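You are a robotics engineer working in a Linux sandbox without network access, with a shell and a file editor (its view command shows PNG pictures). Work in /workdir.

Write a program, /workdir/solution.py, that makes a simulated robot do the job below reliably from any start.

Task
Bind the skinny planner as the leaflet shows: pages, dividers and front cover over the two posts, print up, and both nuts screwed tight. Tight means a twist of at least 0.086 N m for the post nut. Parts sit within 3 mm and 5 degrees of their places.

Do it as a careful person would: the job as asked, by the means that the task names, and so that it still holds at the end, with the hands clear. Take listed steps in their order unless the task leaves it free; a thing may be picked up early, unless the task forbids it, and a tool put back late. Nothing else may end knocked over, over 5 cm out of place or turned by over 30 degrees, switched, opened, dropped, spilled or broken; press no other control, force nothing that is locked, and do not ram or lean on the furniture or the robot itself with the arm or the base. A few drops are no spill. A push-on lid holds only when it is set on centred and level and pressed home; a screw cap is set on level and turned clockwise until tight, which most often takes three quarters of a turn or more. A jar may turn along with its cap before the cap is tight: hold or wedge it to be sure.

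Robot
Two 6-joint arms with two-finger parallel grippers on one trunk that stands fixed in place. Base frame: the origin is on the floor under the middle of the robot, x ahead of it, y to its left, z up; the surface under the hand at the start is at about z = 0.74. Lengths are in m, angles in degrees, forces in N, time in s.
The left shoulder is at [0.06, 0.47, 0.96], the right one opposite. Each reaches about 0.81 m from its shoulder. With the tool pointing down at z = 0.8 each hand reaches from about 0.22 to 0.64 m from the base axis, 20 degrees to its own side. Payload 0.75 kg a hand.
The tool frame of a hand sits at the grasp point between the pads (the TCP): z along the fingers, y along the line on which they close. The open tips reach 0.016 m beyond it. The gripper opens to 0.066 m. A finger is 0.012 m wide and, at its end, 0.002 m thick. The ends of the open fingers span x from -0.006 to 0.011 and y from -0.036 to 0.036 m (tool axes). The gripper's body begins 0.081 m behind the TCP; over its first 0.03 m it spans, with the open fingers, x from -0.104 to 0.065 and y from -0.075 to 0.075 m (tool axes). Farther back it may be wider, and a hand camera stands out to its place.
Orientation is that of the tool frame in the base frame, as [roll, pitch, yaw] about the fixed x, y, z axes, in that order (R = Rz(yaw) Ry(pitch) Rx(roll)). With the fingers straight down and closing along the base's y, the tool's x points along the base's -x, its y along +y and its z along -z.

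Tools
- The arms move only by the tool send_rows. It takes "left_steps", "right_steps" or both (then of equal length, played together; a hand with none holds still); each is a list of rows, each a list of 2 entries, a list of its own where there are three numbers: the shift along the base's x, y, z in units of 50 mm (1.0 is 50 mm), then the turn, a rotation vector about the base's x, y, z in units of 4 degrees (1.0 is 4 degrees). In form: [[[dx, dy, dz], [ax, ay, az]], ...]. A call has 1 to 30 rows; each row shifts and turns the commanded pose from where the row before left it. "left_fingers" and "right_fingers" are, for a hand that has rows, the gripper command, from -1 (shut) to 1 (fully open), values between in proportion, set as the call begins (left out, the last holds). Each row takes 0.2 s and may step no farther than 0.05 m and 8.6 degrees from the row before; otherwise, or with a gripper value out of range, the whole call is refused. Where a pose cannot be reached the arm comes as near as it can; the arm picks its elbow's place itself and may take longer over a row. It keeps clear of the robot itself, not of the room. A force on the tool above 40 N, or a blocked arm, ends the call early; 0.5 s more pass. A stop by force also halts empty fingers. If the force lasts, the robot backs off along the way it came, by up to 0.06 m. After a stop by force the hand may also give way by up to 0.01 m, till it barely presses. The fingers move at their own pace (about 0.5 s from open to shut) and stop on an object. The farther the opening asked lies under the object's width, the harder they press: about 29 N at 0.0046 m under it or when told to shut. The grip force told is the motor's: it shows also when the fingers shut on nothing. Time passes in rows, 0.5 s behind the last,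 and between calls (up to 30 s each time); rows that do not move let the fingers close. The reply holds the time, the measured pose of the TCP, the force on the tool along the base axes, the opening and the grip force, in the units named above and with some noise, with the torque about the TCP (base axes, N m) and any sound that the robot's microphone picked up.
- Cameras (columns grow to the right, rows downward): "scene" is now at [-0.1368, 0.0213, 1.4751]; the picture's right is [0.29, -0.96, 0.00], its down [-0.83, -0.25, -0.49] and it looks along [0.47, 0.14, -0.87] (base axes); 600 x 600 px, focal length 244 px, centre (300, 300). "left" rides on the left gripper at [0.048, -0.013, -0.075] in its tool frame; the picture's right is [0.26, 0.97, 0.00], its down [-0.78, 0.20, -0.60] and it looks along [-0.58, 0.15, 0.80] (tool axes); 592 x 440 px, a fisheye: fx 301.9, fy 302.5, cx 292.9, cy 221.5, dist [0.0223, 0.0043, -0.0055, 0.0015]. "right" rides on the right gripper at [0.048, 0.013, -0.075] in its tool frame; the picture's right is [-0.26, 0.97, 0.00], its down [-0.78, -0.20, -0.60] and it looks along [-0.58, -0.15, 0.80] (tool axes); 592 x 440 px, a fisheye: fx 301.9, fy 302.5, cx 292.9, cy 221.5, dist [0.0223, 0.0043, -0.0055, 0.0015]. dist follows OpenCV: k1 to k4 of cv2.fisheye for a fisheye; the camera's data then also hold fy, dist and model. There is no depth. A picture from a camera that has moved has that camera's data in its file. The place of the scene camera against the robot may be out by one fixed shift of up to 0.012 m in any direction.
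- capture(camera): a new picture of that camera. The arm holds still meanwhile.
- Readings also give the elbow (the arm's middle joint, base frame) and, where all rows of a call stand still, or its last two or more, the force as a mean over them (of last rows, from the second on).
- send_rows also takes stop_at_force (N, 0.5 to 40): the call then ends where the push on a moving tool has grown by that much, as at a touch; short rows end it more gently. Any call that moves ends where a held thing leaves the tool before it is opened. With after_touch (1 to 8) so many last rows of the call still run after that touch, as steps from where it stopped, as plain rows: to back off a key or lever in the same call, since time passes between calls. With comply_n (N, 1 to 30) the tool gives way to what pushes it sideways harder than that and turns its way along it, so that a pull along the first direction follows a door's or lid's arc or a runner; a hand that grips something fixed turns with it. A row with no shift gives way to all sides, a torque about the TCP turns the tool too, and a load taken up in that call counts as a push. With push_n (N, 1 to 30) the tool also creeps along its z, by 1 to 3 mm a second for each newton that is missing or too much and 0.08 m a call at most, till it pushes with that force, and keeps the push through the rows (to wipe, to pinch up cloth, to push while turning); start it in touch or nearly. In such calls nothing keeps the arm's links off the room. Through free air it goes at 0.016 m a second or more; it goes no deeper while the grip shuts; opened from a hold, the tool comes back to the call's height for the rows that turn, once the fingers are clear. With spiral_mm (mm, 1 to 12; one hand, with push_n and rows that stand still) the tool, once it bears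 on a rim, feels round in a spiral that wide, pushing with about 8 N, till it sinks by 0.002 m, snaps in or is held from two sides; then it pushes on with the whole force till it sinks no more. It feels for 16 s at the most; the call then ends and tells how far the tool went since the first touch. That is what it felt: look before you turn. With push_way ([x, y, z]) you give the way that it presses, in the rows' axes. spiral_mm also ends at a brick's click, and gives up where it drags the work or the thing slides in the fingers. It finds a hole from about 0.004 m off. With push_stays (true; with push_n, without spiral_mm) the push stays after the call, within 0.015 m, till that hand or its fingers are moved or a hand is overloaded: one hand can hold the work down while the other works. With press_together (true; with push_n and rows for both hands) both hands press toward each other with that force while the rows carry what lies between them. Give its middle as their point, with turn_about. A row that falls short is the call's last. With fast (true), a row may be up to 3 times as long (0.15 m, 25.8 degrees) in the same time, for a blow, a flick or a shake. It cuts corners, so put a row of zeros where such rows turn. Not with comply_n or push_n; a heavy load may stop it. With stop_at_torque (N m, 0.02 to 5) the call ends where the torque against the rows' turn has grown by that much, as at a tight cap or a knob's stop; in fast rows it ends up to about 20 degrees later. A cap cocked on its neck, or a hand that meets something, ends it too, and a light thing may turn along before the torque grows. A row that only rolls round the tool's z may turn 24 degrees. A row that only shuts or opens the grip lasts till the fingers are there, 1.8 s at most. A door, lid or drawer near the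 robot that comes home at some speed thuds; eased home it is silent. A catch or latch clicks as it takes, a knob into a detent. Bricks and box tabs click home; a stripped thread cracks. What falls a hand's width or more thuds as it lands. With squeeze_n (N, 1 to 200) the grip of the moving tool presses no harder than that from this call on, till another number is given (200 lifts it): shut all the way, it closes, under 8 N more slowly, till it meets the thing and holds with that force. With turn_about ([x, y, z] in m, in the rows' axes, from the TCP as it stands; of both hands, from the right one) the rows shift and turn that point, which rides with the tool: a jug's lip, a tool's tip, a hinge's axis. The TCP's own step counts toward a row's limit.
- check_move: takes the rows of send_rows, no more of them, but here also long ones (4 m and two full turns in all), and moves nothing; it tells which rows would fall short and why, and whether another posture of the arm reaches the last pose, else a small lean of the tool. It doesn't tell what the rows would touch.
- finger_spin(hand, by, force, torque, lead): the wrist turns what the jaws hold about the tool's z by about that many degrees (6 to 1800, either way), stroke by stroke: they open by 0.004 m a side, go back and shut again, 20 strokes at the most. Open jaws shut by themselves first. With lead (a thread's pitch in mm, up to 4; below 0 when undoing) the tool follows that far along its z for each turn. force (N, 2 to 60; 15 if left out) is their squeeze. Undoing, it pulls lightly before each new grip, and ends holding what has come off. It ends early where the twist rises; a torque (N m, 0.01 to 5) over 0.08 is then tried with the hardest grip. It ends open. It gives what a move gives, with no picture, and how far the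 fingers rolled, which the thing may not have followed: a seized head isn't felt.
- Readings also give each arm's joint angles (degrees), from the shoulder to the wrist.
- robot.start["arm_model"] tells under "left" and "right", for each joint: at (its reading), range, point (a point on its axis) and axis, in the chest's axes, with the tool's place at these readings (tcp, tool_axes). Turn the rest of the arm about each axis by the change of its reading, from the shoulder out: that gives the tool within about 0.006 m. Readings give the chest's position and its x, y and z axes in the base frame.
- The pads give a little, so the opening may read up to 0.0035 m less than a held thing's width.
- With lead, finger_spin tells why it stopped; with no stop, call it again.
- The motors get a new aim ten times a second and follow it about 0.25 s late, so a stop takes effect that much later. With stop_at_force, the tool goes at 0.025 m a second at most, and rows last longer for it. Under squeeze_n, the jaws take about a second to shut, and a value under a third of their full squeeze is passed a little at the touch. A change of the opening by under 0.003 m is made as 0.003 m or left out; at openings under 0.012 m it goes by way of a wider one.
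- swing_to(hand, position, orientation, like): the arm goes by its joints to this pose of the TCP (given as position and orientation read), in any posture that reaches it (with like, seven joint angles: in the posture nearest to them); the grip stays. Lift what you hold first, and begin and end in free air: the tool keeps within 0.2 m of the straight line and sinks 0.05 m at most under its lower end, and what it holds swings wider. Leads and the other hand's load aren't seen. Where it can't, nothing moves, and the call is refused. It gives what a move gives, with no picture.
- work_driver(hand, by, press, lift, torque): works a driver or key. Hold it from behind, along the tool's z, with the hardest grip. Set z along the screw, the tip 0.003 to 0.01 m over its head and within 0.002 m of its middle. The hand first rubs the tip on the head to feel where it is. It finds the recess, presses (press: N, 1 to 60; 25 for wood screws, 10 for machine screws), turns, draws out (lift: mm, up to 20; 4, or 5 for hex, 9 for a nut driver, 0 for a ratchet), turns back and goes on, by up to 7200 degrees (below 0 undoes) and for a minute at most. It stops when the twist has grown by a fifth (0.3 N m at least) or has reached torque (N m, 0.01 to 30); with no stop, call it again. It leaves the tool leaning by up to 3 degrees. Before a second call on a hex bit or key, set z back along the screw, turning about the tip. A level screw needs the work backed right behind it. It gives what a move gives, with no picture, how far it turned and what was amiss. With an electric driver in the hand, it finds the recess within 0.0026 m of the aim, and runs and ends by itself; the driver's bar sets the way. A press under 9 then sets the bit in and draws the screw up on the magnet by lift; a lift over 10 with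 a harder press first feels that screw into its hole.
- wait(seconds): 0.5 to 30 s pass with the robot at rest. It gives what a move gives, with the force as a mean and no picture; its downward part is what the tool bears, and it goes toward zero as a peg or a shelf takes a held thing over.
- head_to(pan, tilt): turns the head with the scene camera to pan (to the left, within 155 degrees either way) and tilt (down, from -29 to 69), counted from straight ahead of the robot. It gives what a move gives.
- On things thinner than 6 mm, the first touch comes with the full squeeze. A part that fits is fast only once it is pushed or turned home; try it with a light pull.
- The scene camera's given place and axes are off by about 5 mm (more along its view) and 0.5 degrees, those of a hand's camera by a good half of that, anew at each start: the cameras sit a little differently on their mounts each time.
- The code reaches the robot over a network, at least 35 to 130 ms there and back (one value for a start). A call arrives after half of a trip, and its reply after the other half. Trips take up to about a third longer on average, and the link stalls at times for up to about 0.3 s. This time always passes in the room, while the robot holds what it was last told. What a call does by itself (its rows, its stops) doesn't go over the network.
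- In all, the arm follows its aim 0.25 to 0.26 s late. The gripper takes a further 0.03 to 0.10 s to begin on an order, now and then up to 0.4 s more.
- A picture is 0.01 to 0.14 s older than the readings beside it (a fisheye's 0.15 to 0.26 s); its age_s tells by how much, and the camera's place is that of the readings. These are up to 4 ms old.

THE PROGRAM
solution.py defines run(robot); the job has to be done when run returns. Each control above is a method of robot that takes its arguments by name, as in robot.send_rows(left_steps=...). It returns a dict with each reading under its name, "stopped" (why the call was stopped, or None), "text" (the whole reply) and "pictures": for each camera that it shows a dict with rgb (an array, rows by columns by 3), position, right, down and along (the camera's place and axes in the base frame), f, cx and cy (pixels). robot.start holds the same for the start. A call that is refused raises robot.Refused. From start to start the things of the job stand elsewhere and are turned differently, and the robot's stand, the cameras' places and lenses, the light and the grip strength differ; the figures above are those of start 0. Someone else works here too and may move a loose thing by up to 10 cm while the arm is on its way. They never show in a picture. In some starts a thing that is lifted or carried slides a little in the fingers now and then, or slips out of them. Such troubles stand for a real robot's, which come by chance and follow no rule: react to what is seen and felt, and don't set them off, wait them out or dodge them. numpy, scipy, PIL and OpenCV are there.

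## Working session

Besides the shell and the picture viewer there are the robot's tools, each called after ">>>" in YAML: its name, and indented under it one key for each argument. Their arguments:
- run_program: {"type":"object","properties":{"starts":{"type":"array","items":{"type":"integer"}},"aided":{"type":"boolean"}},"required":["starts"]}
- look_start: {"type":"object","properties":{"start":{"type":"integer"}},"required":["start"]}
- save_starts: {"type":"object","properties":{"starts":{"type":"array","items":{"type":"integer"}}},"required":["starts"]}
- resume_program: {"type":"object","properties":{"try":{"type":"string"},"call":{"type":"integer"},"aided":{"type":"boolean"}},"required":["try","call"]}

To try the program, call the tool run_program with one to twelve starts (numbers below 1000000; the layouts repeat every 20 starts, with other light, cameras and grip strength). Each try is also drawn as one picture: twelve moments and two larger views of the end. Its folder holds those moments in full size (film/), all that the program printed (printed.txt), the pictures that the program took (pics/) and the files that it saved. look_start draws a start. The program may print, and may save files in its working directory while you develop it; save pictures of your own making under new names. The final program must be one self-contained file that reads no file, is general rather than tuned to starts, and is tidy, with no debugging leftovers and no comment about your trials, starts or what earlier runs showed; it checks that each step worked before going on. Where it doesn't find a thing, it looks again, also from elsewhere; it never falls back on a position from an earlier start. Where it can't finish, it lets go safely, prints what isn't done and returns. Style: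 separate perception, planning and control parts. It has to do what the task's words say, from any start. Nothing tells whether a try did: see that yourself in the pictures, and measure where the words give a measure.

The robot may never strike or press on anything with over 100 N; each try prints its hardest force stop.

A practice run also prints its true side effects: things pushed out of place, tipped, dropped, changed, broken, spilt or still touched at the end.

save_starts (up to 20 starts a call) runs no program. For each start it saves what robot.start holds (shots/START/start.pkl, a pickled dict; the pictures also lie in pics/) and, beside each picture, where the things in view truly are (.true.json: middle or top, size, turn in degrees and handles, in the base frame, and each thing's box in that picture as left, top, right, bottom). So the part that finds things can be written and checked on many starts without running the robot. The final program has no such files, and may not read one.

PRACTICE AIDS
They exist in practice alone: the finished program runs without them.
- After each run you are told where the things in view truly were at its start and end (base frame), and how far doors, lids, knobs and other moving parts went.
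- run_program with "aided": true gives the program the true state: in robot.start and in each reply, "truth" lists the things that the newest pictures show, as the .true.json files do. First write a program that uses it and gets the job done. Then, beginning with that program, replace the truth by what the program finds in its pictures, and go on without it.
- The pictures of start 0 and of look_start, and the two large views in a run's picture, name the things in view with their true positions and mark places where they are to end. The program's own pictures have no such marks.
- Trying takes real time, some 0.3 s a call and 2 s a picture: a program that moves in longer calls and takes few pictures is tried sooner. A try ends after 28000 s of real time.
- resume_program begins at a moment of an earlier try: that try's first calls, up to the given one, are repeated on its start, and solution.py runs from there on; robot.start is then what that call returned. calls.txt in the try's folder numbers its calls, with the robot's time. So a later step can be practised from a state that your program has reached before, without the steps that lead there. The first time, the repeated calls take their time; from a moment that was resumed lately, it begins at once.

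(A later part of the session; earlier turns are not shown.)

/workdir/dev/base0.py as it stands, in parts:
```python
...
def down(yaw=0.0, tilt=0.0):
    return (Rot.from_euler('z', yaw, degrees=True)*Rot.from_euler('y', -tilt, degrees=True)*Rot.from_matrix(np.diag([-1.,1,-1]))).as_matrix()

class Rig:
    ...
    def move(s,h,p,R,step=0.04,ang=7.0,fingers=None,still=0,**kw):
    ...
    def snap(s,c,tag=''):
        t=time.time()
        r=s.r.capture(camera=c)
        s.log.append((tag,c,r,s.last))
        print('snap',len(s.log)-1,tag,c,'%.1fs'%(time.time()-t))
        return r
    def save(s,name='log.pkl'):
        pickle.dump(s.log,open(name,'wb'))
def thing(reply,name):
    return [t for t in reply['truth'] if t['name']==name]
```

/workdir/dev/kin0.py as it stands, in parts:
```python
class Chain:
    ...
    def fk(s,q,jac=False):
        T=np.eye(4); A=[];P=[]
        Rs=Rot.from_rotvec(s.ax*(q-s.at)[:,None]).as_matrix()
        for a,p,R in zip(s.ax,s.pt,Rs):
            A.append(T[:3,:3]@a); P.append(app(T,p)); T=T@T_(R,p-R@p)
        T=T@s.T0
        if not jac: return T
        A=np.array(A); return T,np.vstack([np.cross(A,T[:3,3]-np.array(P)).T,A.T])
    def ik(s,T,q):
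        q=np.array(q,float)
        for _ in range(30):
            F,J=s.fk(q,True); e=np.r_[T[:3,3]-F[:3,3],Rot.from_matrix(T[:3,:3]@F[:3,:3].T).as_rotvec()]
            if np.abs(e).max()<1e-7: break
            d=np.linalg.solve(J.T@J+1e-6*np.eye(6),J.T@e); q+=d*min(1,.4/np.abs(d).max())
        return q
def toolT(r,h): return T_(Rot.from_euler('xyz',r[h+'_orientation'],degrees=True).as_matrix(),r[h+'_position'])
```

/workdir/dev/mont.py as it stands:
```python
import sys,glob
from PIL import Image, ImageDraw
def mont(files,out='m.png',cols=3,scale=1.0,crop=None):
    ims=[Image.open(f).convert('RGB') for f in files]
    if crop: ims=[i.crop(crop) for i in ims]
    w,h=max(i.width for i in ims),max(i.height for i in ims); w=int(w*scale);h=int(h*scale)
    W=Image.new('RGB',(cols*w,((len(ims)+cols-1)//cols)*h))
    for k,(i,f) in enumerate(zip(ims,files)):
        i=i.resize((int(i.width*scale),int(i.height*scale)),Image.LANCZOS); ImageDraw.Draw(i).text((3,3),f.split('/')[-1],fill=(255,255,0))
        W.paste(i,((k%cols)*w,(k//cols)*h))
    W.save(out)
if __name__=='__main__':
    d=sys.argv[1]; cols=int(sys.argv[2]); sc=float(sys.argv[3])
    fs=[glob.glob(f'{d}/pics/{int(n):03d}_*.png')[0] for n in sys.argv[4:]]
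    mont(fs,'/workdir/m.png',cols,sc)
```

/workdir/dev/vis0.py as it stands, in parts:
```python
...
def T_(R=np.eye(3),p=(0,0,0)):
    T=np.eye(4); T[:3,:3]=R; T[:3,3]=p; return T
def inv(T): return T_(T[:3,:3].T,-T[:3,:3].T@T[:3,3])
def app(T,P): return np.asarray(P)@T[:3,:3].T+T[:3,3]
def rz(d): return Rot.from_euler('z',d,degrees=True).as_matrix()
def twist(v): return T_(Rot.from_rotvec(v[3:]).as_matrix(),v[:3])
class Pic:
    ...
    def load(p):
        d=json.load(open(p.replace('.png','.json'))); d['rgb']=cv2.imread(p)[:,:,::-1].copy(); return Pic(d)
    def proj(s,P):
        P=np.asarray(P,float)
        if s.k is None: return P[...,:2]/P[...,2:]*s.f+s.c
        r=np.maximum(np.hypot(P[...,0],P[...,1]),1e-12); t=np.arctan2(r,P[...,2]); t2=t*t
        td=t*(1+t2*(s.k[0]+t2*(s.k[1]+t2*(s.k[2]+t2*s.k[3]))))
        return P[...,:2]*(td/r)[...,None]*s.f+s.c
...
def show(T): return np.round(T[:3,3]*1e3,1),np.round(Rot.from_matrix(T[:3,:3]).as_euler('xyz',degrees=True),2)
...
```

```bash
cd /workdir
cat > dev/vis1.py <<'EOF'
from vis0 import *
MM=1e-3
def poly_edges(pts,pol,wall=0.0,trim=2.0,step=2.0,closed=True):
    """rows: x y z nx ny polarity wall ; pts counter-clockwise, n outward; pol=+1 inside brighter"""
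    pts=np.array(pts,float); out=[]
    for a,b in zip(pts,np.roll(pts,-1,0)) if closed else zip(pts[:-1],pts[1:]):
        L=np.linalg.norm(b-a); d=(b-a)/L
        for t in np.linspace(trim,L-trim,max(2,int((L-2*trim)/step)+1)):
            p=(a+d*t)*MM; out.append([p[0],p[1],0,d[1],-d[0],pol,wall*MM])
    return np.array(out)
def rect_edges(x0,x1,y0,y1,pol,wall=0.,**k): return poly_edges([(x0,y0),(x1,y0),(x1,y1),(x0,y1)],pol,wall,**k)
def ring_edges(x,y,r,pol,n=12):
    a=(np.arange(n)+.5)*2*np.pi/n; c,s=np.cos(a),np.sin(a)
    return np.c_[(x+r*c)*MM,(y+r*s)*MM,0*a,c,s,pol+0*a,0*a]
def placed(M,T):
    eye=inv(T)[:3,3]; P=M[:,:3].copy()
    P[:,2]-=M[:,6]*(((eye[:2]-P[:,:2])*M[:,3:5]).sum(1)>0)
    return P
def search(pic,T,M,rng):
    if not hasattr(pic,'img'): pic.img=cv2.GaussianBlur(pic.rgb.astype(np.float32),(0,0),0.5)
    P=placed(M,T); uv=pic.proj(app(T,P))
    t=pic.proj(app(T,P+1e-4*np.c_[-M[:,4],M[:,3],0*M[:,3]]))-uv; t/=np.linalg.norm(t,axis=1,keepdims=True)
    n=np.c_[t[:,1],-t[:,0]]
    n*=np.sign(((pic.proj(app(T,P+1e-4*np.c_[M[:,3:5],0*M[:,3]]))-uv)*n).sum(1))[:,None]
    s=np.arange(-rng-1.5,rng+1.51,.25); pr=0
    for o in (-.8,0,.8):
        q=(uv[:,None]+n[:,None]*s[None,:,None]+o*t[:,None]).astype(np.float32)
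        pr=pr+cv2.remap(pic.img,q[...,0],q[...,1],cv2.INTER_CUBIC)/3
    d=pr[:,:-8]-pr[:,8:]; s=s[4:-4]
    g=np.linalg.norm(d,axis=2); sg=np.sign(d.sum(2))
    g=np.where(M[:,5:6]*sg<0,0,g)
    k=(g*np.exp(-.5*(s/(.8*rng))**2)).argmax(1); i=np.arange(len(k))
    for _ in range(4):
        k=np.clip(k,2,len(s)-3); k=k+(g[i,k+1]>g[i,k])-((g[i,k-1]>g[i,k])&(g[i,k+1]<=g[i,k]))
    k=np.clip(k,2,len(s)-3)
    a,b,c=g[i,k-2],g[i,k],g[i,k+2]; dd=np.clip(.5*(a-c)/np.minimum(a-2*b+c,-1e-6),-1,1)*.5
    ok=(b>14)&(b>=a)&(b>=c)&(uv[:,0]>3)&(uv[:,1]>3)&(uv[:,0]<588)&(uv[:,1]<436)
    return P,uv+n*(s[k]+dd)[:,None],n,ok,sg[i,k]
def fit(pic,T0,M,rngs=(8,5,3,2,2),sig=(.01,.01,.006,.05,.05,.1),full=False):
    v=np.zeros(7); sig=np.r_[sig,.3]; h=np.array([1e-5]*3+[1e-4]*3)
    for rng in rngs:
        P,q,n,ok,sg=search(pic,T0@twist(v[:6]),M,rng)
        if ok.sum()<10: return T0,9,0,0
        P,q,n,sg=P[ok],q[ok],n[ok],sg[ok]
        f=lambda v:((pic.proj(app(T0@twist(v[:6]),P))-q)*n).sum(1)+v[6]*sg
        r=f(v); J=np.array([(f(v+np.eye(7)[j]*np.r_[h,1e-3])-r)/np.r_[h,1e-3][j] for j in range(7)]).T
        dv=np.zeros(7)
        for c in (rng,rng/2,rng/3,rng/5,rng/6):
            w=1/(1+((r+J@dv)/c)**2)**2/(c*c*4)
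            dv=-np.linalg.solve((J.T*w)@J+np.diag(sig**-2),(J.T*w)@r+v/sig**2)
        v=v+dv; r=r+J@dv
    T=T0@twist(v[:6])
    if full: return T,ok,P,q,n,sg
    return T,np.median(np.abs(r)),(np.abs(r)<.6).sum()/len(M),v[6]
def overlay(pic,T,M,im=None,k=2):
    if im is None: im=cv2.resize(pic.rgb,None,fx=k,fy=k,interpolation=cv2.INTER_CUBIC)
    for u in pic.proj(app(T,placed(M,T))): cv2.circle(im,tuple(np.round((u+.5)*k-.5).astype(int)),0,(255,0,0),2)
    return im
EOF
cat > dev/an1.py <<'EOF'
import sys,pickle; sys.path.insert(0,'/workdir/dev')
from vis1 import *
exec(open('dev/kin0.py').read())
np.set_printoptions(precision=2,suppress=True,linewidth=200)
st,rec=pickle.load(open('runs/004_start4/rec.pkl','rb'))
ch=Chain(st['arm_model']['left'],np.array(st['chest position']))
def BM(p): return np.vstack([rect_edges(p[0],p[1],p[2],p[3],1),rect_edges(-58.5,58.5,-28,28,-1,p[4],trim=4)])
p0=np.array([-55.5,55.5,-26,12,3.])
Tw=T_(rz(-4.5),(.449,.160,.740)); obs=[]
views=[(Pic(r['pictures']['left']),Tw) for q,l,r in rec[::8]]
views+=[(Pic.load('runs/003_start0/pics/%03d_left.png'%k),T_(rz(73.3),(.339,.260,.738))) for k in (6,8,11,13,15,18)]
for it in range(2):
  obs=[]
  for p,W in views:
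    T,e,ok,b=fit(p,inv(p.T)@W,BM(p0))
    if it: print(e,ok,b,show(p.T@T))
    obs.append((p,)+fit(p,T,BM(p0),(2,2),full=True))
  def f(x):
    out=[]
    M=rect_edges(-55.5,55.5,-26,12,1); M0=BM(p0); nl=len(M)
    for j,(p,T,ok,P,q,n,sg) in enumerate(obs):
        v=x[5+7*j:12+7*j]; Q=P.copy(); m=M0[ok]; lab=m[:,5]>0
        Q[lab&(m[:,3]<-.5),0]=x[0]*MM;Q[lab&(m[:,3]>.5),0]=x[1]*MM;Q[lab&(m[:,4]<-.5),1]=x[2]*MM;Q[lab&(m[:,4]>.5),1]=x[3]*MM
        Q[Q[:,2]<0,2]=-x[4]*MM
        out.append(((p.proj(app(T@twist(v[:6]*[MM,MM,MM,.01,.01,.01]),Q))-q)*n).sum(1)+v[6]*sg)
        out.append([v[6]*5])
    return np.concatenate(out)
  r=least_squares(f,np.r_[p0,np.zeros(7*len(obs))],loss='cauchy',f_scale=.3); p0=r.x[:5]; print(p0,r.x[11::7])
EOF
python3 dev/an1.py
```

```text
[-55.74  56.04 -26.26  12.31   2.78] [ 0.01  0.03  0.01  0.02  0.    0.01  0.01  0.01  0.01 -0.09 -0.06 -0.05 -0.05  0.04 -0.08]
0.07610414614806078 0.993421052631579 0.01366923348231116 (array([449.3, 159.9, 738.1]), array([ 0.17, -0.3 , -4.59]))
0.07702339258553276 0.9835526315789473 0.034360620288742434 (array([447.2, 160.6, 738.7]), array([ 0.08, -0.05, -4.58]))
0.07622360352007582 0.9967105263157895 0.01065181922097083 (array([448.8, 159.8, 738.1]), array([ 0.37, -0.34, -4.56]))
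0.09577433078958605 0.9046052631578947 0.018341260499156263 (array([451.4, 158.9, 738.1]), array([ 0.85, -0.45, -4.5 ]))
0.08484467339908355 0.993421052631579 0.0033205786362172523 (array([449.3, 159.5, 738.2]), array([ 0.38, -0.38, -4.55]))
0.07358203730368819 0.9967105263157895 0.012733971964025412 (array([448.5, 159.6, 738.3]), array([ 0.25, -0.27, -4.58]))
0.07514957704851924 0.9605263157894737 0.01229827889939602 (array([448.2, 158.5, 738.3]), array([ 0.21, -0.11, -4.57]))
0.06393134104967466 0.993421052631579 0.009677451586637156 (array([449.3, 160.2, 738. ]), array([ 0.45, -0.46, -4.59]))
0.07150256812612771 0.993421052631579 0.008875837264717891 (array([448.9, 159.2, 738.2]), array([ 0.28, -0.25, -4.55]))
0.10595914530049626 1.0 -0.08886923792923646 (array([335.9, 263.3, 735.8]), array([ 0.51, -0.66, 73.6 ]))
0.0714686669995618 1.0 -0.06199415652074576 (array([337.9, 262.8, 733.2]), array([ 1.42, -0.82, 73.26]))
0.07827392462418159 0.9901315789473685 -0.05059719515008404 (array([339.3, 261.8, 732.8]), array([ 1.69, -0.86, 73.29]))
0.08362224856703065 0.9868421052631579 -0.05394079041933336 (array([339.2, 261.8, 734.8]), array([ 1.89, -0.91, 73.28]))
0.07943763032112074 0.9210526315789473 0.04149614091772464 (array([337. , 257.8, 736.5]), array([ 1.45, -0.48, 73.35]))
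0.08476493404160192 0.9013157894736842 -0.08401380127298935 (array([344.9, 258.6, 736.5]), array([ 1.95, -0.57, 72.56]))
[-55.74  56.04 -26.26  12.31   2.78] [ 0.01  0.03  0.01  0.01  0.01  0.01  0.01  0.01  0.01 -0.09 -0.06 -0.05 -0.05  0.04 -0.08]
```

```bash
cd /workdir; cat > dev/an1.py <<'EOF'
import sys,pickle; sys.path.insert(0,'/workdir/dev')
from vis1 import *
exec(open('dev/kin0.py').read())
np.set_printoptions(precision=2,suppress=True,linewidth=200)
st,rec=pickle.load(open('runs/004_start4/rec.pkl','rb'))
ch=Chain(st['arm_model']['left'],np.array(st['chest position']))
M=np.vstack([rect_edges(-55.8,56,-26.25,12.3,1,step=1),rect_edges(-58.5,58.5,-28,28,-1,2.8,trim=4,step=1)])
Tw=T_(rz(-4.55),(.4488,.1597,.738))
X=np.mean([inv(toolT(l,'left'))@Pic(r['pictures']['left']).T for q,l,r in rec],0); U,_,V=np.linalg.svd(X[:3,:3]); X[:3,:3]=U@V
for i,(q,l,r) in enumerate(rec):
    p=Pic(r['pictures']['left']); Tt=p.T@inv(X); qm=ch.ik(Tt,q)
    T,e,ok,b=fit(p,inv(p.T)@Tw,M,(8,5,3,2,2,2))
    qt=ch.ik(Tw@inv(T)@inv(X),q)
    a=app(T,[0,0,.07]); d=(app(p.T,a)-app(Tw,[0,0,.07]))*1e3
    print('%2d'%i,'dq',np.degrees(qm-q),'true-read',np.degrees(qt-qm),'tcp read-true',d,'%.2f'%ok)
EOF
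python3 dev/an1.py
```

```text
 0 dq [-0.19 -1.02  1.89  0.7  -0.7  -0.19] true-read [-0.11  0.09 -0.14  0.32  0.2  -0.23] tcp read-true [0.16 0.   0.15] 0.99
 1 dq [-0.44 -0.76  1.59  0.45 -0.43 -0.44] true-read [-0.16  0.03 -0.01  0.41  0.06 -0.33] tcp read-true [ 0.18 -0.15  0.22] 0.99
 2 dq [-0.4  -0.5   1.35  0.23 -0.3  -0.54] true-read [-0.21  0.06 -0.11  0.44  0.12 -0.4 ] tcp read-true [-0.26 -0.15  0.02] 1.00
 3 dq [-0.43 -0.22  1.05  0.32 -0.67 -0.7 ] true-read [-0.14  0.1  -0.16  0.21  0.12 -0.22] tcp read-true [-0.49 -0.22  0.16] 1.00
 4 dq [-0.38  0.02  0.81  0.48 -0.37 -0.73] true-read [-0.18  0.13 -0.2   0.09  0.08 -0.31] tcp read-true [-1.26 -0.56  0.22] 1.00
 5 dq [-0.35  0.25  0.64  0.25 -0.32 -0.75] true-read [-0.18  0.18 -0.29  0.28  0.11 -0.3 ] tcp read-true [-1.13  0.1   0.23] 0.99
 6 dq [-0.45  0.44  0.96  0.35 -0.7  -0.64] true-read [-0.13  0.23 -0.35  0.2   0.1  -0.21] tcp read-true [-1.26  0.42  0.35] 0.99
 7 dq [-0.45  0.59  0.74  0.46 -0.42 -0.7 ] true-read [-0.1   0.3  -0.42  0.13  0.08 -0.13] tcp read-true [-1.46  0.67  0.63] 0.99
 8 dq [-0.44  0.65  0.62  0.49 -0.22 -0.89] true-read [-0.08  0.36 -0.52  0.08  0.14 -0.09] tcp read-true [-1.65  0.82  0.69] 0.99
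 9 dq [-0.18  0.35  1.04  0.49 -0.59 -0.64] true-read [-0.14  0.24 -0.42  0.24  0.12 -0.21] tcp read-true [-1.49  0.64  0.18] 0.99
10 dq [ 0.06  0.07  1.31  0.73 -0.85 -0.4 ] true-read [-0.14  0.25 -0.43  0.24  0.13 -0.2 ] tcp read-true [-1.49  0.69  0.19] 0.99
11 dq [ 0.06 -0.15  1.39  0.73 -0.54 -0.21] true-read [-0.17  0.18 -0.31  0.32  0.26 -0.27] tcp read-true [-0.65  0.08  0.13] 0.99
12 dq [ 0.17 -0.43  1.64  0.41 -0.78 -0.08] true-read [-0.1   0.18 -0.29  0.2   0.11 -0.15] tcp read-true [-0.83  0.45  0.25] 0.99
13 dq [ 0.07 -0.7   1.9   0.55 -0.71 -0.01] true-read [-0.09  0.17 -0.29  0.24  0.15 -0.18] tcp read-true [-0.65  0.53  0.13] 1.00
14 dq [ 0.08 -0.94  1.98  0.68 -0.77 -0.02] true-read [-0.1   0.17 -0.25  0.26  0.14 -0.19] tcp read-true [-0.46  0.41  0.31] 1.00
15 dq [-0.03 -1.08  2.09  0.8  -0.99 -0.43] true-read [-0.17  0.04 -0.06  0.4   0.05 -0.34] tcp read-true [-0.16 -0.08  0.12] 1.00
16 dq [ 0.24 -0.98  1.82  0.61 -0.67 -0.16] true-read [-0.26  0.07 -0.09  0.51  0.09 -0.49] tcp read-true [-0.4  -0.33  0.14] 1.00
17 dq [ 0.13 -0.92  1.61  0.47 -0.43  0.06] true-read [-0.16  0.11 -0.19  0.39  0.23 -0.35] tcp read-true [-0.06 -0.02  0.09] 0.99
18 dq [ 0.12 -0.98  1.69  0.71 -0.68  0.08] true-read [-0.18 -0.02  0.04  0.4   0.13 -0.35] tcp read-true [ 0.39 -0.59  0.  ] 0.99
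19 dq [ 0.18 -1.01  1.74  0.52 -0.66 -0.05] true-read [-0.25  0.    0.01  0.57  0.17 -0.51] tcp read-true [ 0.43 -0.6   0.02] 0.99
20 dq [ 0.06 -1.26  1.97  0.77 -0.94 -0.14] true-read [-0.28  0.01  0.01  0.57  0.22 -0.52] tcp read-true [ 0.43 -0.89  0.05] 0.99
21 dq [ 0.09 -1.05  1.7   0.62 -0.3  -0.06] true-read [-0.36 -0.28  0.55  0.82 -0.4  -0.71] tcp read-true [ 0.72 -1.04 -0.03] 1.00
22 dq [-0.07 -1.1   1.93  0.88 -0.56 -0.16] true-read [-0.52 -0.42  0.88  1.12 -0.63 -1.07] tcp read-true [ 1.13 -1.77  0.05] 0.99
23 dq [ 0.06 -0.83  1.44  0.72 -0.26 -0.42] true-read [-0.51 -0.47  0.96  1.11 -0.59 -1.03] tcp read-true [ 1.63 -2.05  0.02] 0.97
24 dq [-0.04 -0.98  1.63  0.94 -0.55 -0.17] true-read [-0.43 -0.52  1.08  1.04 -0.68 -0.97] tcp read-true [ 2.11 -1.83  0.13] 0.91
25 dq [-0.29 -0.72  1.37  0.69 -0.3  -0.43] true-read [-0.48 -0.49  1.03  1.04 -0.64 -0.97] tcp read-true [ 1.77 -2.17  0.15] 0.89
26 dq [-0.46 -0.48  1.22  0.54 -0.58 -0.68] true-read [-0.51 -0.53  1.02  1.04 -0.65 -0.98] tcp read-true [ 1.43 -2.27 -0.22] 0.87
27 dq [-0.43 -0.29  1.29  0.38 -0.86 -0.76] true-read [-0.46 -0.39  0.82  0.98 -0.55 -0.92] tcp read-true [ 1.17 -1.83  0.11] 0.91
28 dq [-0.3   0.04  1.    0.16 -0.51 -0.65] true-read [-0.48 -0.36  0.66  0.98 -0.35 -0.95] tcp read-true [ 0.98 -1.84 -0.28] 0.96
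29 dq [-0.47  0.22  1.14  0.34 -0.71 -0.63] true-read [-0.43 -0.21  0.44  0.84 -0.26 -0.83] tcp read-true [ 0.4  -1.48  0.04] 0.98
30 dq [-0.54  0.47  1.04  0.57 -0.59 -0.88] true-read [-0.47 -0.21  0.44  0.99 -0.24 -0.95] tcp read-true [ 0.49 -1.39  0.01] 0.99
31 dq [-0.43  0.65  0.86  0.31 -0.28 -0.92] true-read [-0.35 -0.07  0.17  0.78  0.01 -0.73] tcp read-true [ 0.37 -0.93  0.02] 1.00
32 dq [-0.34  0.7   0.65  0.48 -0.22 -0.46] true-read [-0.26  0.01  0.03  0.54  0.06 -0.52] tcp read-true [ 0.04 -0.62  0.17] 0.99
33 dq [-0.32 -0.19  1.56  0.31 -1.04 -0.78] true-read [-0.26 -0.01  0.04  0.63  0.01 -0.55] tcp read-true [-0.03 -0.33  0.  ] 1.00
34 dq [ 0.12 -0.88  1.16  0.42 -0.78 -0.07] true-read [-0.21 -0.04 -0.04  1.01 -0.02 -0.72] tcp read-true [ 0.48  1.36 -0.61] 0.99
35 dq [-0.39 -1.04  2.08  0.79 -0.69 -1.03] true-read [-0.41 -0.15  0.39  0.48 -0.12 -0.62] tcp read-true [ 0.02 -2.63  0.49] 0.82
36 dq [-0.45 -0.82  1.44  0.32 -1.14 -0.57] true-read [-0.24  0.1  -0.19  0.82 -0.06 -0.64] tcp read-true [-0.67  1.09 -0.03] 0.99
37 dq [-0.31  0.12  1.94  0.32 -0.74 -0.42] true-read [-0.33 -0.28  0.62  0.66 -0.38 -0.65] tcp read-true [ 0.83 -1.51  0.24] 0.99
38 dq [-0.46 -0.41  1.01  0.67 -0.43 -0.95] true-read [-0.44 -0.4   0.83  0.62 -0.6  -0.73] tcp read-true [ 0.27 -2.64  0.14] 0.83
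39 dq [-0.47  0.19  1.22  0.42 -0.77 -0.33] true-read [-0.22  0.03 -0.01  0.7  -0.05 -0.54] tcp read-true [-0.05  0.31  0.13] 0.99
40 dq [-0.36  0.27  1.91  0.55 -0.38 -0.15] true-read [-0.21  0.11 -0.14  0.35  0.11 -0.34] tcp read-true [-0.56 -0.33  0.29] 1.00
41 dq [ 0.08 -0.98  2.07  0.73 -1.11 -0.26] true-read [-0.23 -0.09  0.15  0.77 -0.04 -0.59] tcp read-true [ 0.89  0.24 -0.14] 0.99
42 dq [ 0.03 -0.2   1.69  0.7  -0.64 -0.71] true-read [-0.3  -0.18  0.4   0.87  0.28 -0.63] tcp read-true [ 2.71 -1.6   0.27] 0.99
43 dq [ 0.19 -0.01  1.68  0.66 -0.57 -0.66] true-read [-0.29 -0.33  0.68  0.46 -0.3  -0.49] tcp read-true [ 1.27 -2.11  0.27] 0.85
44 dq [-0.22  0.05  1.16  0.77 -0.95 -0.78] true-read [-0.14  0.27 -0.51  0.65  0.5  -0.45] tcp read-true [0.26 1.17 0.09] 0.99
45 dq [-0.22 -1.12  1.54  0.58 -0.78 -0.28] true-read [-0.19  0.24 -0.44  0.37  0.63 -0.25] tcp read-true [-0.13 -0.57  0.17] 0.99
46 dq [-0.02  0.57  1.89  0.47 -0.48 -0.8 ] true-read [-0.36 -0.21  0.46  0.3  -0.23 -0.51] tcp read-true [-0.14 -2.6   0.31] 0.83
47 dq [-0.28 -0.05  1.08  0.57 -0.7  -0.49] true-read [-0.16  0.12 -0.21  0.4   0.44 -0.33] tcp read-true [ 0.58 -0.5   0.13] 0.99
48 dq [ 0.23 -1.22  2.25  0.28 -0.83  0.26] true-read [-0.28 -0.08  0.21  0.26 -0.18 -0.38] tcp read-true [-0.69 -1.48  0.29] 0.97
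49 dq [-0.37  0.49  1.06  0.68 -0.78 -0.39] true-read [-0.22  0.07 -0.16  0.68  0.35 -0.51] tcp read-true [ 0.72 -0.06 -0.08] 0.99
50 dq [-0.46 -0.86  1.68  0.5  -0.47 -1.18] true-read [-0.3   0.1  -0.15  0.67  0.03 -0.63] tcp read-true [-0.73  0.04  0.17] 1.00
51 dq [-0.05 -0.78  0.89  0.32 -0.64 -0.16] true-read [-0.34 -0.12  0.29  0.81 -0.26 -0.73] tcp read-true [ 0.1  -0.5   0.09] 0.99
52 dq [-0.19  0.29  1.08  0.68 -0.8  -0.76] true-read [-0.15  0.22 -0.37  0.78  0.17 -0.47] tcp read-true [-0.06  1.69  0.29] 1.00
53 dq [ 0.08 -0.19  1.05  0.43 -0.17 -0.21] true-read [-0.13  0.22 -0.36  0.62  0.16 -0.45] tcp read-true [-0.33  1.38  0.27] 0.99
54 dq [-0.1   0.35  2.01  0.7  -0.81  0.12] true-read [-0.35 -0.38  0.79  0.99 -0.46 -0.81] tcp read-true [ 1.98 -1.13  0.05] 0.93
55 dq [-0.48  0.4   1.51  0.43 -0.35 -0.96] true-read [-0.4  -0.41  0.88  0.88 -0.52 -0.82] tcp read-true [ 1.6  -1.85  0.24] 0.99
56 dq [-0.13 -0.18  0.66  0.49 -0.26 -0.53] true-read [-0.25  0.09 -0.17  0.66  0.2  -0.53] tcp read-true [-0.04  0.05  0.05] 1.00
57 dq [-0.19 -1.05  1.85  0.21 -0.62 -0.45] true-read [-0.17  0.21 -0.35  0.1   0.16 -0.39] tcp read-true [-1.56 -0.14  0.19] 0.99
58 dq [-0.01 -0.93  1.57  0.57 -0.3  -0.04] true-read [-0.41 -0.41  0.64  0.51 -0.36 -0.6 ] tcp read-true [-0.06 -2.42 -0.77] 0.84
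59 dq [-0.47  0.18  1.2   0.76 -0.7  -0.47] true-read [-0.35  0.13 -0.19  1.1   0.13 -0.7 ] tcp read-true [0.15 0.64 0.32] 0.99
60 dq [-0.07 -0.96  0.94  0.27 -0.6  -0.03] true-read [-0.18  0.13 -0.25  0.29  0.07 -0.31] tcp read-true [-1.17  0.09  0.04] 0.99
61 dq [-0.1   0.52  1.63  0.73 -0.33 -0.28] true-read [-0.26  0.15 -0.2   0.44  0.24 -0.42] tcp read-true [-0.43 -0.67  0.4 ] 1.00
62 dq [-0.38  0.23  1.6   0.58 -0.42 -0.67] true-read [-0.18  0.19 -0.29  0.35 -0.06 -0.33] tcp read-true [-1.5   0.74  0.28] 1.00
63 dq [-0.39 -0.93  1.04  0.78 -0.71 -1.25] true-read [-0.17  0.02  0.    0.25  0.06 -0.29] tcp read-true [-0.18 -0.7   0.19] 0.99
64 dq [-0.4  -0.9   1.08  0.78 -0.71 -1.24] true-read [-0.23 -0.02  0.09  0.36 -0.03 -0.39] tcp read-true [-0.16 -0.81  0.24] 1.00
65 dq [-0.39 -0.77  1.05  0.75 -0.52 -1.12] true-read [-0.2   0.06 -0.08  0.34  0.16 -0.35] tcp read-true [-0.13 -0.63  0.14] 0.99
66 dq [-0.4  -0.76  1.07  0.74 -0.53 -1.11] true-read [-0.22  0.06 -0.07  0.39  0.14 -0.39] tcp read-true [-0.19 -0.62  0.16] 0.99
```

```bash
cd /workdir; cat > dev/an2.py <<'EOF'
import sys,pickle; sys.path.insert(0,'/workdir/dev')
from vis1 import *
exec(open('dev/kin0.py').read())
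np.set_printoptions(precision=2,suppress=True,linewidth=200)
st,rec=pickle.load(open('runs/004_start4/rec.pkl','rb'))
ch=Chain(st['arm_model']['left'],np.array(st['chest position']))
M=np.vstack([rect_edges(-55.8,56,-26.25,12.3,1,step=1),rect_edges(-58.5,58.5,-28,28,-1,2.8,trim=4,step=1)])
Tw=T_(rz(-4.55),(.4488,.1597,.738))
X=np.mean([inv(toolT(l,'left'))@Pic(r['pictures']['left']).T for q,l,r in rec],0); U,_,V=np.linalg.svd(X[:3,:3]); X[:3,:3]=U@V
D=[]
for i,(q,l,r) in enumerate(rec):
    p=Pic(r['pictures']['left']); Tt=p.T@inv(X); qm=ch.ik(Tt,q)
    T,e,ok,b=fit(p,inv(p.T)@Tw,M,(8,5,3,2,2,2))
    if ok>.95: D.append((q,qm,T,i))
dq=np.array([d[1]-d[0] for d in D]); dq-=dq.mean(0)
def res(x,flex):
    out=[]
    W=Tw@twist(x[6:12]*[MM,MM,MM,.01,.01,.01])
    for (q,qm,T,i),e in zip(D,dq):
        C=ch.fk(qm+np.radians(x[:6])+flex*x[18:24]*e)@X@twist(x[12:18]*[MM,MM,MM,.01,.01,.01])
        E=inv(W)@C@T
        out.append(np.r_[(app(E,[0,0,.035])-[0,0,.035])*1e3,Rot.from_matrix(E[:3,:3]).as_rotvec(degrees=True)])
    return np.array(out)
for flex in (0,1):
    r=least_squares(lambda x:np.r_[(res(x,flex)/[.2,.2,.2,.2,.2,.05]).ravel(),x[:6]/3,x[12:15]/2,x[15:18]/.5,x[18:]],np.zeros(24))
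    print(r.x); print(res(r.x,flex).std(0))
    if not flex: print(np.c_[[d[3] for d in D],res(r.x,flex)][:34])
EOF
python3 dev/an2.py
```

```text
[ -0.01  -1.    -0.17   0.3    0.6   -6.06   1.32  -0.8   15.38  -0.74  -1.59 -10.38   2.61   3.26  -4.52  -0.37  -0.27  -0.18   0.     0.     0.     0.     0.     0.  ]
[0.34 0.29 0.15 0.19 0.09 0.04]
[[ 0.    0.04  0.33 -0.01 -0.17 -0.02 -0.02]
 [ 1.    0.07  0.26  0.07 -0.06 -0.   -0.02]
 [ 2.   -0.13  0.15 -0.15 -0.03 -0.01 -0.  ]
 [ 3.   -0.03  0.09 -0.05 -0.16  0.04 -0.  ]
 [ 4.   -0.47 -0.57 -0.01 -0.24  0.13  0.1 ]
 [ 5.   -0.12  0.09 -0.01 -0.09  0.03 -0.  ]
 [ 6.   -0.13  0.18  0.08 -0.14  0.06 -0.01]
 [ 7.   -0.08  0.21  0.35 -0.2   0.08 -0.02]
 [ 8.   -0.01  0.13  0.39 -0.25  0.06 -0.01]
 [ 9.    0.09  0.04 -0.11 -0.11  0.03 -0.03]
 [10.    0.07  0.1  -0.1  -0.11  0.03 -0.03]
 [11.    0.76 -0.46 -0.13 -0.17 -0.11 -0.02]
 [12.    0.14  0.05 -0.01 -0.16  0.08 -0.02]
 [13.   -0.    0.19 -0.1  -0.16  0.07 -0.01]
 [14.    0.01  0.25  0.1  -0.15  0.04 -0.02]
 [15.    0.11  0.09 -0.08 -0.04  0.   -0.01]
 [16.   -0.17 -0.1  -0.02  0.02 -0.02  0.  ]
 [17.   -0.24  0.36 -0.04 -0.13  0.01  0.03]
 [18.    0.1   0.02 -0.11 -0.11  0.   -0.  ]
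 [19.   -0.08  0.16 -0.05 -0.01 -0.06  0.02]
 [20.   -0.29  0.05 -0.   -0.02 -0.11 -0.  ]
 [21.   -0.44  0.12 -0.    0.31  0.14 -0.01]
 [22.   -0.2  -0.28  0.12  0.56  0.05  0.04]
 [23.    0.21 -0.35  0.13  0.5   0.03  0.02]
 [28.   -0.03 -0.28 -0.24  0.41  0.    0.03]
 [29.   -0.49 -0.17  0.05  0.28  0.03  0.03]
 [30.   -0.07 -0.19 -0.01  0.36 -0.09  0.02]
 [31.    0.03 -0.09 -0.02  0.13 -0.09  0.02]
 [32.   -0.01 -0.03  0.08 -0.04 -0.01  0.02]
 [33.   -0.07 -0.06 -0.12  0.05 -0.   -0.  ]
 [34.   -0.49  0.32 -0.59  0.16  0.16  0.03]
 [36.   -0.14 -0.04 -0.19  0.09  0.03  0.  ]
 [37.    0.63 -0.09  0.13  0.07 -0.16  0.  ]
 [39.    0.05 -0.13  0.    0.01  0.   -0.02]]
[  0.    -0.79  -0.21   0.27   0.45  -5.96   1.12  -0.3   12.99  -0.51  -1.53 -10.22   2.92   2.54  -4.15  -0.33  -0.12  -0.08   0.01   0.02   0.03   0.12   0.03   0.02]
[0.33 0.28 0.14 0.19 0.09 0.04]
```

```bash
cd /workdir; cat dev/base0.py dev/vis0.py dev/kin0.py > solution.py; cat >> solution.py <<'EOF'
def run(robot):
    g=Rig(robot); st=robot.start
    ch=Chain(st['arm_model']['left'],np.array(st['chest position']))
    c=[0.40,0.22,0.83]
    g.move('left',c,down(0),still=2); 
    q0=ch.ik(T_(down(0),c),np.radians(g.last['left_joint angles'])[ch.k])
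    cur=[T_(down(0),c)]
    def path(qs):
        rows=[]
        for q in qs:
            T=ch.fk(q); rows.append([((T[:3,3]-cur[0][:3,3])/.05).tolist(),(Rot.from_matrix(T[:3,:3]@cur[0][:3,:3].T).as_rotvec(degrees=True)/4).tolist()]); cur[0]=T
        r=robot.send_rows(left_steps=rows); return toolT(r,'left')
    rs=np.random.RandomState(0); rec=[]
    s=np.radians([1,-1,1,1,-1,1.]); h=np.array([.33,.9,.6,.35,.4,.5])
    last=q0
    for name in ['r1','r2','r4','r8','d8','d16','d16b','ease']:
        for k in range(7):
            q=q0+np.radians(rs.uniform(-.5,.5,6))
            if name[0]=='r':
                n=int(name[1:]); a=q+s*(1.5+2*h); qs=[(last+a)/2,a,a]+[a+(q-a)*(i+1)/n for i in range(n)]
            elif name=='ease':
                a=q+s*(1.5+2*h); qs=[(last+a)/2,a,a]+[q+(a-q)*f for f in (.5,.25,.12,.05,0)]
            elif name=='d16b':
                qs=[q+s*h*(-1)**i*f for i,f in enumerate(np.repeat(np.linspace(2.2,.6,8),2))]+[q]
            else:
                n=int(name[1:]); qs=[q+s*h*(-1)**i*f for i,f in enumerate(np.linspace(2.5,.6,n))]+[q]
            T1=path(qs); T2=path([q]*3); last=q
            rec.append((name,q,T1,T2))
    pickle.dump((st,rec),open('rec.pkl','wb'))
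EOF
cat > dev/an3.py <<'EOF'
import sys,pickle; sys.path.insert(0,'/workdir/dev')
from vis1 import *
exec(open('dev/kin0.py').read())
np.set_printoptions(precision=2,suppress=True,linewidth=200)
st,rec=pickle.load(open(sys.argv[1]+'/rec.pkl','rb'))
ch=Chain(st['arm_model']['left'],np.array(st['chest position']))
for name in dict.fromkeys(r[0] for r in rec):
    R=[r for r in rec if r[0]==name]
    for k in (2,3):
        e=np.array([(r[k][:3,3]-ch.fk(r[1])[:3,3])*1e3 for r in R]); d=np.degrees([ch.ik(r[k],r[1])-r[1] for r in R])
        print(name,k,'mean',e.mean(0),'sd',e.std(0,ddof=1),'joint mean',d.mean(0),'sd',d.std(0,ddof=1))
EOF
```

```text
(no output)
```

>>> run_program:
  starts: [4]

```text
start 4: the program ran to its end; ended at 210 s after 113 calls; force stops 0; side effects: none; picture: runs/005_start4/film.png
truly, at the start (base frame, m): back cover middle [0.448, 0.162, 0.757], turned -100.0 degrees; note page block middle [0.397, 0.43, 0.76], turned -88.0 degrees; teal tab divider middle [0.399, -0.21, 0.759], turned -83.0 degrees; week page block middle [0.399, 0.344, 0.76], turned -88.0 degrees; orange tab divider middle [0.379, -0.039, 0.759], turned -83.0 degrees; month page block middle [0.394, 0.516, 0.76], turned -88.0 degrees; striped front cover middle [0.384, -0.125, 0.759], turned -83.0 degrees; post nut middle [0.282, 0.386, 0.751], turned 23.0 degrees; post nut middle [0.279, -0.137, 0.751], turned 97.0 degrees; cover tray middle [0.369, -0.126, 0.749], turned -83.0 degrees; folded teal t-shirt middle [0.58, -0.454, 0.771], turned -89.0 degrees; folded teal t-shirt middle [0.59, -0.45, 0.75], turned -91.0 degrees; planner leaflet middle [0.677, 0.181, 0.873], turned -91.0 degrees; page tray middle [0.382, 0.43, 0.749],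 turned -88.0 degrees
truly, at the end (base frame, m): back cover middle [0.448, 0.162, 0.757], turned -100.0 degrees; note page block middle [0.397, 0.43, 0.76], turned -88.0 degrees; teal tab divider middle [0.399, -0.21, 0.759], turned -83.0 degrees; week page block middle [0.399, 0.344, 0.76], turned -88.0 degrees; orange tab divider middle [0.379, -0.039, 0.759], turned -83.0 degrees; month page block middle [0.394, 0.516, 0.76], turned -88.0 degrees; striped front cover middle [0.384, -0.125, 0.759], turned -83.0 degrees; post nut middle [0.282, 0.386, 0.751], turned 23.0 degrees; post nut middle [0.279, -0.137, 0.751], turned 97.0 degrees; page tray middle [0.382, 0.43, 0.749], turned -88.0 degrees; cover tray middle [0.369, -0.126, 0.749], turned -83.0 degrees; planner leaflet middle [0.677, 0.181, 0.873], turned -91.0 degrees; folded teal t-shirt middle [0.58, -0.454, 0.771], turned -89.0 degrees; folded teal t-shirt middle [0.59, -0.45, 0.75], turned -91.0 degrees
t=2.4 left cmd [0.4  0.22 0.83] err mm [-1.5  0.3  5.8] deg [-0.7 -0.5  0.3] F [1.0, -2.0, 3.8] w 0.066 None [] 3.0s
```

```bash
cd /workdir; python3 dev/an3.py $(ls -d runs/* | tail -1)
```

```text
r1 2 mean [-6.11  2.31  2.2 ] sd [0.9  0.43 0.81] joint mean [-0.   -1.23  1.62  0.64 -0.47 -0.09] sd [0.12 0.17 0.21 0.07 0.26 0.24]
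r1 3 mean [-5.68  2.32  2.  ] sd [0.91 0.54 0.62] joint mean [-0.02 -1.16  1.55  0.59 -0.47 -0.19] sd [0.12 0.16 0.21 0.08 0.24 0.25]
r2 2 mean [-6.27  1.85  2.21] sd [0.43 0.81 0.57] joint mean [ 0.06 -1.22  1.59  0.63 -0.46 -0.08] sd [0.13 0.13 0.16 0.17 0.13 0.21]
r2 3 mean [-5.99  1.89  2.13] sd [0.48 0.92 0.51] joint mean [ 0.05 -1.16  1.5   0.58 -0.39 -0.12] sd [0.12 0.15 0.18 0.17 0.15 0.2 ]
r4 2 mean [-6.52  1.89  2.31] sd [0.43 0.28 0.29] joint mean [ 0.07 -1.26  1.64  0.65 -0.46 -0.23] sd [0.08 0.06 0.11 0.17 0.13 0.18]
r4 3 mean [-6.17  1.89  2.31] sd [0.45 0.35 0.24] joint mean [ 0.07 -1.25  1.63  0.58 -0.53 -0.23] sd [0.09 0.06 0.1  0.16 0.13 0.18]
r8 2 mean [-6.36  1.95  2.37] sd [0.54 0.46 0.25] joint mean [ 0.1  -1.29  1.67  0.52 -0.53 -0.23] sd [0.08 0.07 0.11 0.16 0.11 0.11]
r8 3 mean [-5.94  1.98  2.46] sd [0.54 0.6  0.26] joint mean [ 0.09 -1.25  1.58  0.46 -0.48 -0.26] sd [0.09 0.05 0.13 0.16 0.14 0.12]
d8 2 mean [-4.22  2.6  -0.02] sd [1.04 0.78 0.65] joint mean [-0.09 -0.61  1.07  0.38 -0.21 -0.4 ] sd [0.12 0.13 0.13 0.08 0.18 0.13]
d8 3 mean [-4.18  2.57  0.08] sd [0.98 0.72 0.6 ] joint mean [-0.08 -0.62  1.05  0.36 -0.19 -0.37] sd [0.13 0.14 0.12 0.06 0.21 0.13]
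d16 2 mean [-4.53  2.5   0.02] sd [0.47 0.63 0.41] joint mean [-0.07 -0.61  1.06  0.41 -0.13 -0.43] sd [0.07 0.07 0.09 0.06 0.15 0.15]
d16 3 mean [-4.47  2.46  0.09] sd [0.45 0.59 0.4 ] joint mean [-0.07 -0.61  1.04  0.43 -0.12 -0.45] sd [0.06 0.07 0.08 0.07 0.12 0.12]
d16b 2 mean [-3.9   2.38 -0.01] sd [0.9  0.61 0.26] joint mean [-0.09 -0.5   0.88  0.37 -0.03 -0.45] sd [0.07 0.08 0.12 0.11 0.21 0.1 ]
d16b 3 mean [-3.91  2.34  0.06] sd [0.8  0.59 0.3 ] joint mean [-0.08 -0.52  0.89  0.37 -0.04 -0.44] sd [0.07 0.08 0.11 0.1  0.21 0.1 ]
ease 2 mean [-6.61  0.71  4.02] sd [0.39 0.39 0.35] joint mean [ 0.22 -1.43  1.53  0.61 -0.32 -0.13] sd [0.08 0.08 0.15 0.09 0.16 0.11]
ease 3 mean [-6.4   0.65  4.02] sd [0.4  0.42 0.37] joint mean [ 0.21 -1.39  1.46  0.6  -0.27 -0.14] sd [0.08 0.05 0.13 0.09 0.14 0.11]
```

```bash
cd /workdir
cat dev/base0.py dev/vis0.py dev/kin0.py > solution.py; cat >> solution.py <<'EOF'
def run(robot):
    g=Rig(robot); st=robot.start
    b=thing(robot.start,'back cover')[0]; c=np.array(b['centre'])
    p=[c[0],c[1]+.0,0.80]
    g.move('left',[c[0],c[1],0.86],down(0)); g.move('left',[c[0]-.08,c[1],0.80],down(0))
    for f in (1,.6,0,-.5,-1,1):
        g.move('left',*g.cmd['left'],fingers=f,still=4); g.snap('left',str(f))
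    b=thing(robot.start,'note page block')[0]; c=np.array(b['centre']); y=b['yaw']+90
    g.move('left',[c[0],c[1],0.86],down(y))
    g.move('left',[c[0],c[1],0.80],down(y),still=1); g.snap('left','over')
    g.move('left',[c[0],c[1],0.765],down(y),step=.01,still=1); g.snap('left','at')
    print(g.move('left',*g.cmd['left'],fingers=-1,still=4)['text']); g.snap('left','shut')
    g.move('left',[c[0],c[1],0.81],down(y),step=.01,still=1); g.snap('left','up')
    g.move('left',[c[0],c[1],0.765],down(y),step=.01,still=1)
    g.move('left',*g.cmd['left'],fingers=1,still=4)
    g.move('left',[c[0],c[1],0.85],down(y)); g.move('left',[.3,.5,0.9],down(0))
    g.move('right',[.35,-.30,0.82],down(0))
    for f in (1,.6,0,-.5,-1,1):
        g.move('right',*g.cmd['right'],fingers=f,still=4); g.snap('right',str(f))
    for n in ('teal tab divider','striped front cover','orange tab divider'):
        b=thing(robot.start,n)[0]; c=np.array(b['centre']); y=b['yaw']+90
        g.move('right',[c[0]-.015,c[1],0.83],down(y))
        g.move('right',[c[0]-.015,c[1],0.79],down(y),still=1); g.snap('right',n)
    g.move('right',[.3,-.3,0.9],down(0))
    g.save()
EOF
```

```text
(no output)
```

>>> run_program:
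  starts: [9]
  aided: true

```text
start 9: the program ran to its end; ended at 52 s after 50 calls; force stops 0; side effects: none; picture: runs/006_start9/film.png
truly, at the start (base frame, m): back cover middle [0.38, 0.185, 0.757], turned -117.0 degrees; note page block middle [0.391, 0.454, 0.76], turned -90.0 degrees; teal tab divider middle [0.41, -0.107, 0.759], turned -90.0 degrees; week page block middle [0.391, 0.368, 0.76], turned -90.0 degrees; orange tab divider middle [0.411, 0.065, 0.759], turned -90.0 degrees; month page block middle [0.391, 0.54, 0.76], turned -90.0 degrees; striped front cover middle [0.405, -0.021, 0.759], turned -90.0 degrees; post nut middle [0.271, 0.42, 0.751], turned -90.0 degrees; post nut middle [0.3, -0.02, 0.751], turned 90.0 degrees; planner leaflet middle [0.66, 0.222, 0.873], turned -85.0 degrees; page tray middle [0.376, 0.454, 0.749], turned -90.0 degrees; cover tray middle [0.39, -0.021, 0.749], turned -90.0 degrees
truly, at the end (base frame, m): back cover middle [0.38, 0.185, 0.757], turned -117.0 degrees; note page block middle [0.392, 0.452, 0.76], turned -90.0 degrees; teal tab divider middle [0.41, -0.107, 0.759], turned -90.0 degrees; week page block middle [0.391, 0.368, 0.76], turned -90.0 degrees; orange tab divider middle [0.411, 0.065, 0.759], turned -90.0 degrees; month page block middle [0.391, 0.54, 0.76], turned -90.0 degrees; striped front cover middle [0.4, -0.031, 0.759], turned -88.0 degrees; post nut middle [0.271, 0.42, 0.751], turned -90.0 degrees; post nut middle [0.3, -0.02, 0.751], turned 90.0 degrees; page tray middle [0.376, 0.454, 0.749], turned -90.0 degrees; folded teal t-shirt middle [0.58, -0.405, 0.771], turned -89.0 degrees; folded teal t-shirt middle [0.59, -0.401, 0.75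], turned -91.0 degrees; cover tray middle [0.39, -0.021, 0.749], turned -90.0 degrees
 -1.3, -6.8] w 0.0551 None [] 3.7s
snap 9 up left 1.4s
t=24.3 left cmd [0.391 0.454 0.765] err mm [-0.2 -1.9  7.1] deg [-0.7 -0.9 -0.1] F [0.7, -0.4, 5.5] w 0.0551 None [] 3.5s
t=26.7 left cmd [0.391 0.454 0.765] err mm [ 0.1 -2.   7.1] deg [-0.7 -1.1 -0.1] F [3.3, 0.0, -0.1] w 0.066 None [] 4.3s
t=27.9 left cmd [0.391 0.454 0.85 ] err mm [-7.3 -1.6 -3.4] deg [-0.7  0.9 -0.3] F [-0.9, 0.0, -5.5] w 0.066 None [] 1.6s
t=29.1 left cmd [0.3 0.5 0.9] err mm [ 1.5 -2.5  3.7] deg [-0.7 -0.3 -0.1] F [6.4, -0.7, -0.1] w 0.066 None [] 1.5s
t=31.4 right cmd [ 0.35 -0.3   0.82] err mm [-2.2 -1.5  8.4] deg [ 0.8 -0.4  0.2] F [0.2, 1.8, 4.0] w 0.066 None [] 2.3s
t=33.0 right cmd [ 0.35 -0.3   0.82] err mm [-2.3 -1.5  6.9] deg [ 0.8 -0.3  0.2] F [0.8, 0.7, 4.0] w 0.066 None [] 1.7s
snap 10 1 right 1.6s
t=34.8 right cmd [ 0.35 -0.3   0.82] err mm [-2.7 -1.8  6.4] deg [ 0.8 -0.3  0.2] F [2.0, 1.5, 2.5] w 0.053 None [] 2.0s
snap 11 0.6 right 1.3s
t=36.7 right cmd [ 0.35 -0.3   0.82] err mm [-2.8 -2.1  6.2] deg [ 0.7 -0.3  0.2] F [0.4, 0.3, 2.4] w 0.033 None [] 2.3s
snap 12 0 right 1.1s
t=38.5 right cmd [ 0.35 -0.3   0.82] err mm [-2.9 -2.3  6. ] deg [ 0.7 -0.2  0.2] F [-0.1, 0.2, 3.5] w 0.016 None [] 2.2s
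snap 13 -0.5 right 1.5s
t=40.4 right cmd [ 0.35 -0.3   0.82] err mm [-3.1 -2.4  5.8] deg [ 0.7 -0.2  0.3] F [0.3, 0.2, 1.6] w 0.0 None [] 2.3s
snap 14 -1 right 1.5s
t=42.4 right cmd [ 0.35 -0.3   0.82] err mm [-3.7 -2.   5.9] deg [ 0.8 -0.1  0.3] F [-1.8, -1.3, 1.3] w 0.066 None [] 2.2s
snap 15 1 right 1.2s
t=44.1 right cmd [ 0.395 -0.107  0.83 ] err mm [-4.4 -6.4  0.6] deg [ 0.1  0.4 -0. ] F [-6.1, -8.8, 1.5] w 0.066 None [] 2.4s
t=45.1 right cmd [ 0.395 -0.107  0.79 ] err mm [-0.2 -2.1  6.1] deg [ 0.8 -0.3  0. ] F [1.0, 1.1, 4.1] w 0.066 None [] 1.2s
snap 16 teal tab divider right 1.1s
t=46.4 right cmd [ 0.39  -0.021  0.83 ] err mm [-5.3 -7.3 -2. ] deg [0.1 0.2 0.2] F [-9.8, -12.9, 1.4] w 0.066 None [] 1.1s
t=47.3 right cmd [ 0.39  -0.021  0.79 ] err mm [-2.  -3.3  3.4] deg [ 0.6 -0.2  0.1] F [1.3, 2.2, 3.1] w 0.066 None [] 1.1s
snap 17 striped front cover right 1.1s
t=48.7 right cmd [0.396 0.065 0.83 ] err mm [ -4.7 -32.6 -16.3] deg [-0.1  0.3  0. ] F [-7.8, -11.5, 1.3] w 0.066 None [] 1.5s
t=49.6 right cmd [0.396 0.065 0.79 ] err mm [ -3.1 -30.5 -10. ] deg [ 0.6 -0.2  0. ] F [2.1, 2.4, 2.9] w 0.066 None [] 1.1s
snap 18 orange tab divider right 1.5s
t=52.4 right cmd [ 0.3 -0.3  0.9] err mm [ -3.5 -27.3  -8.5] deg [ 0.7 -0.  -0.2] F [6.1, 4.9, -1.3] w 0.066 None [] 4.2s
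```

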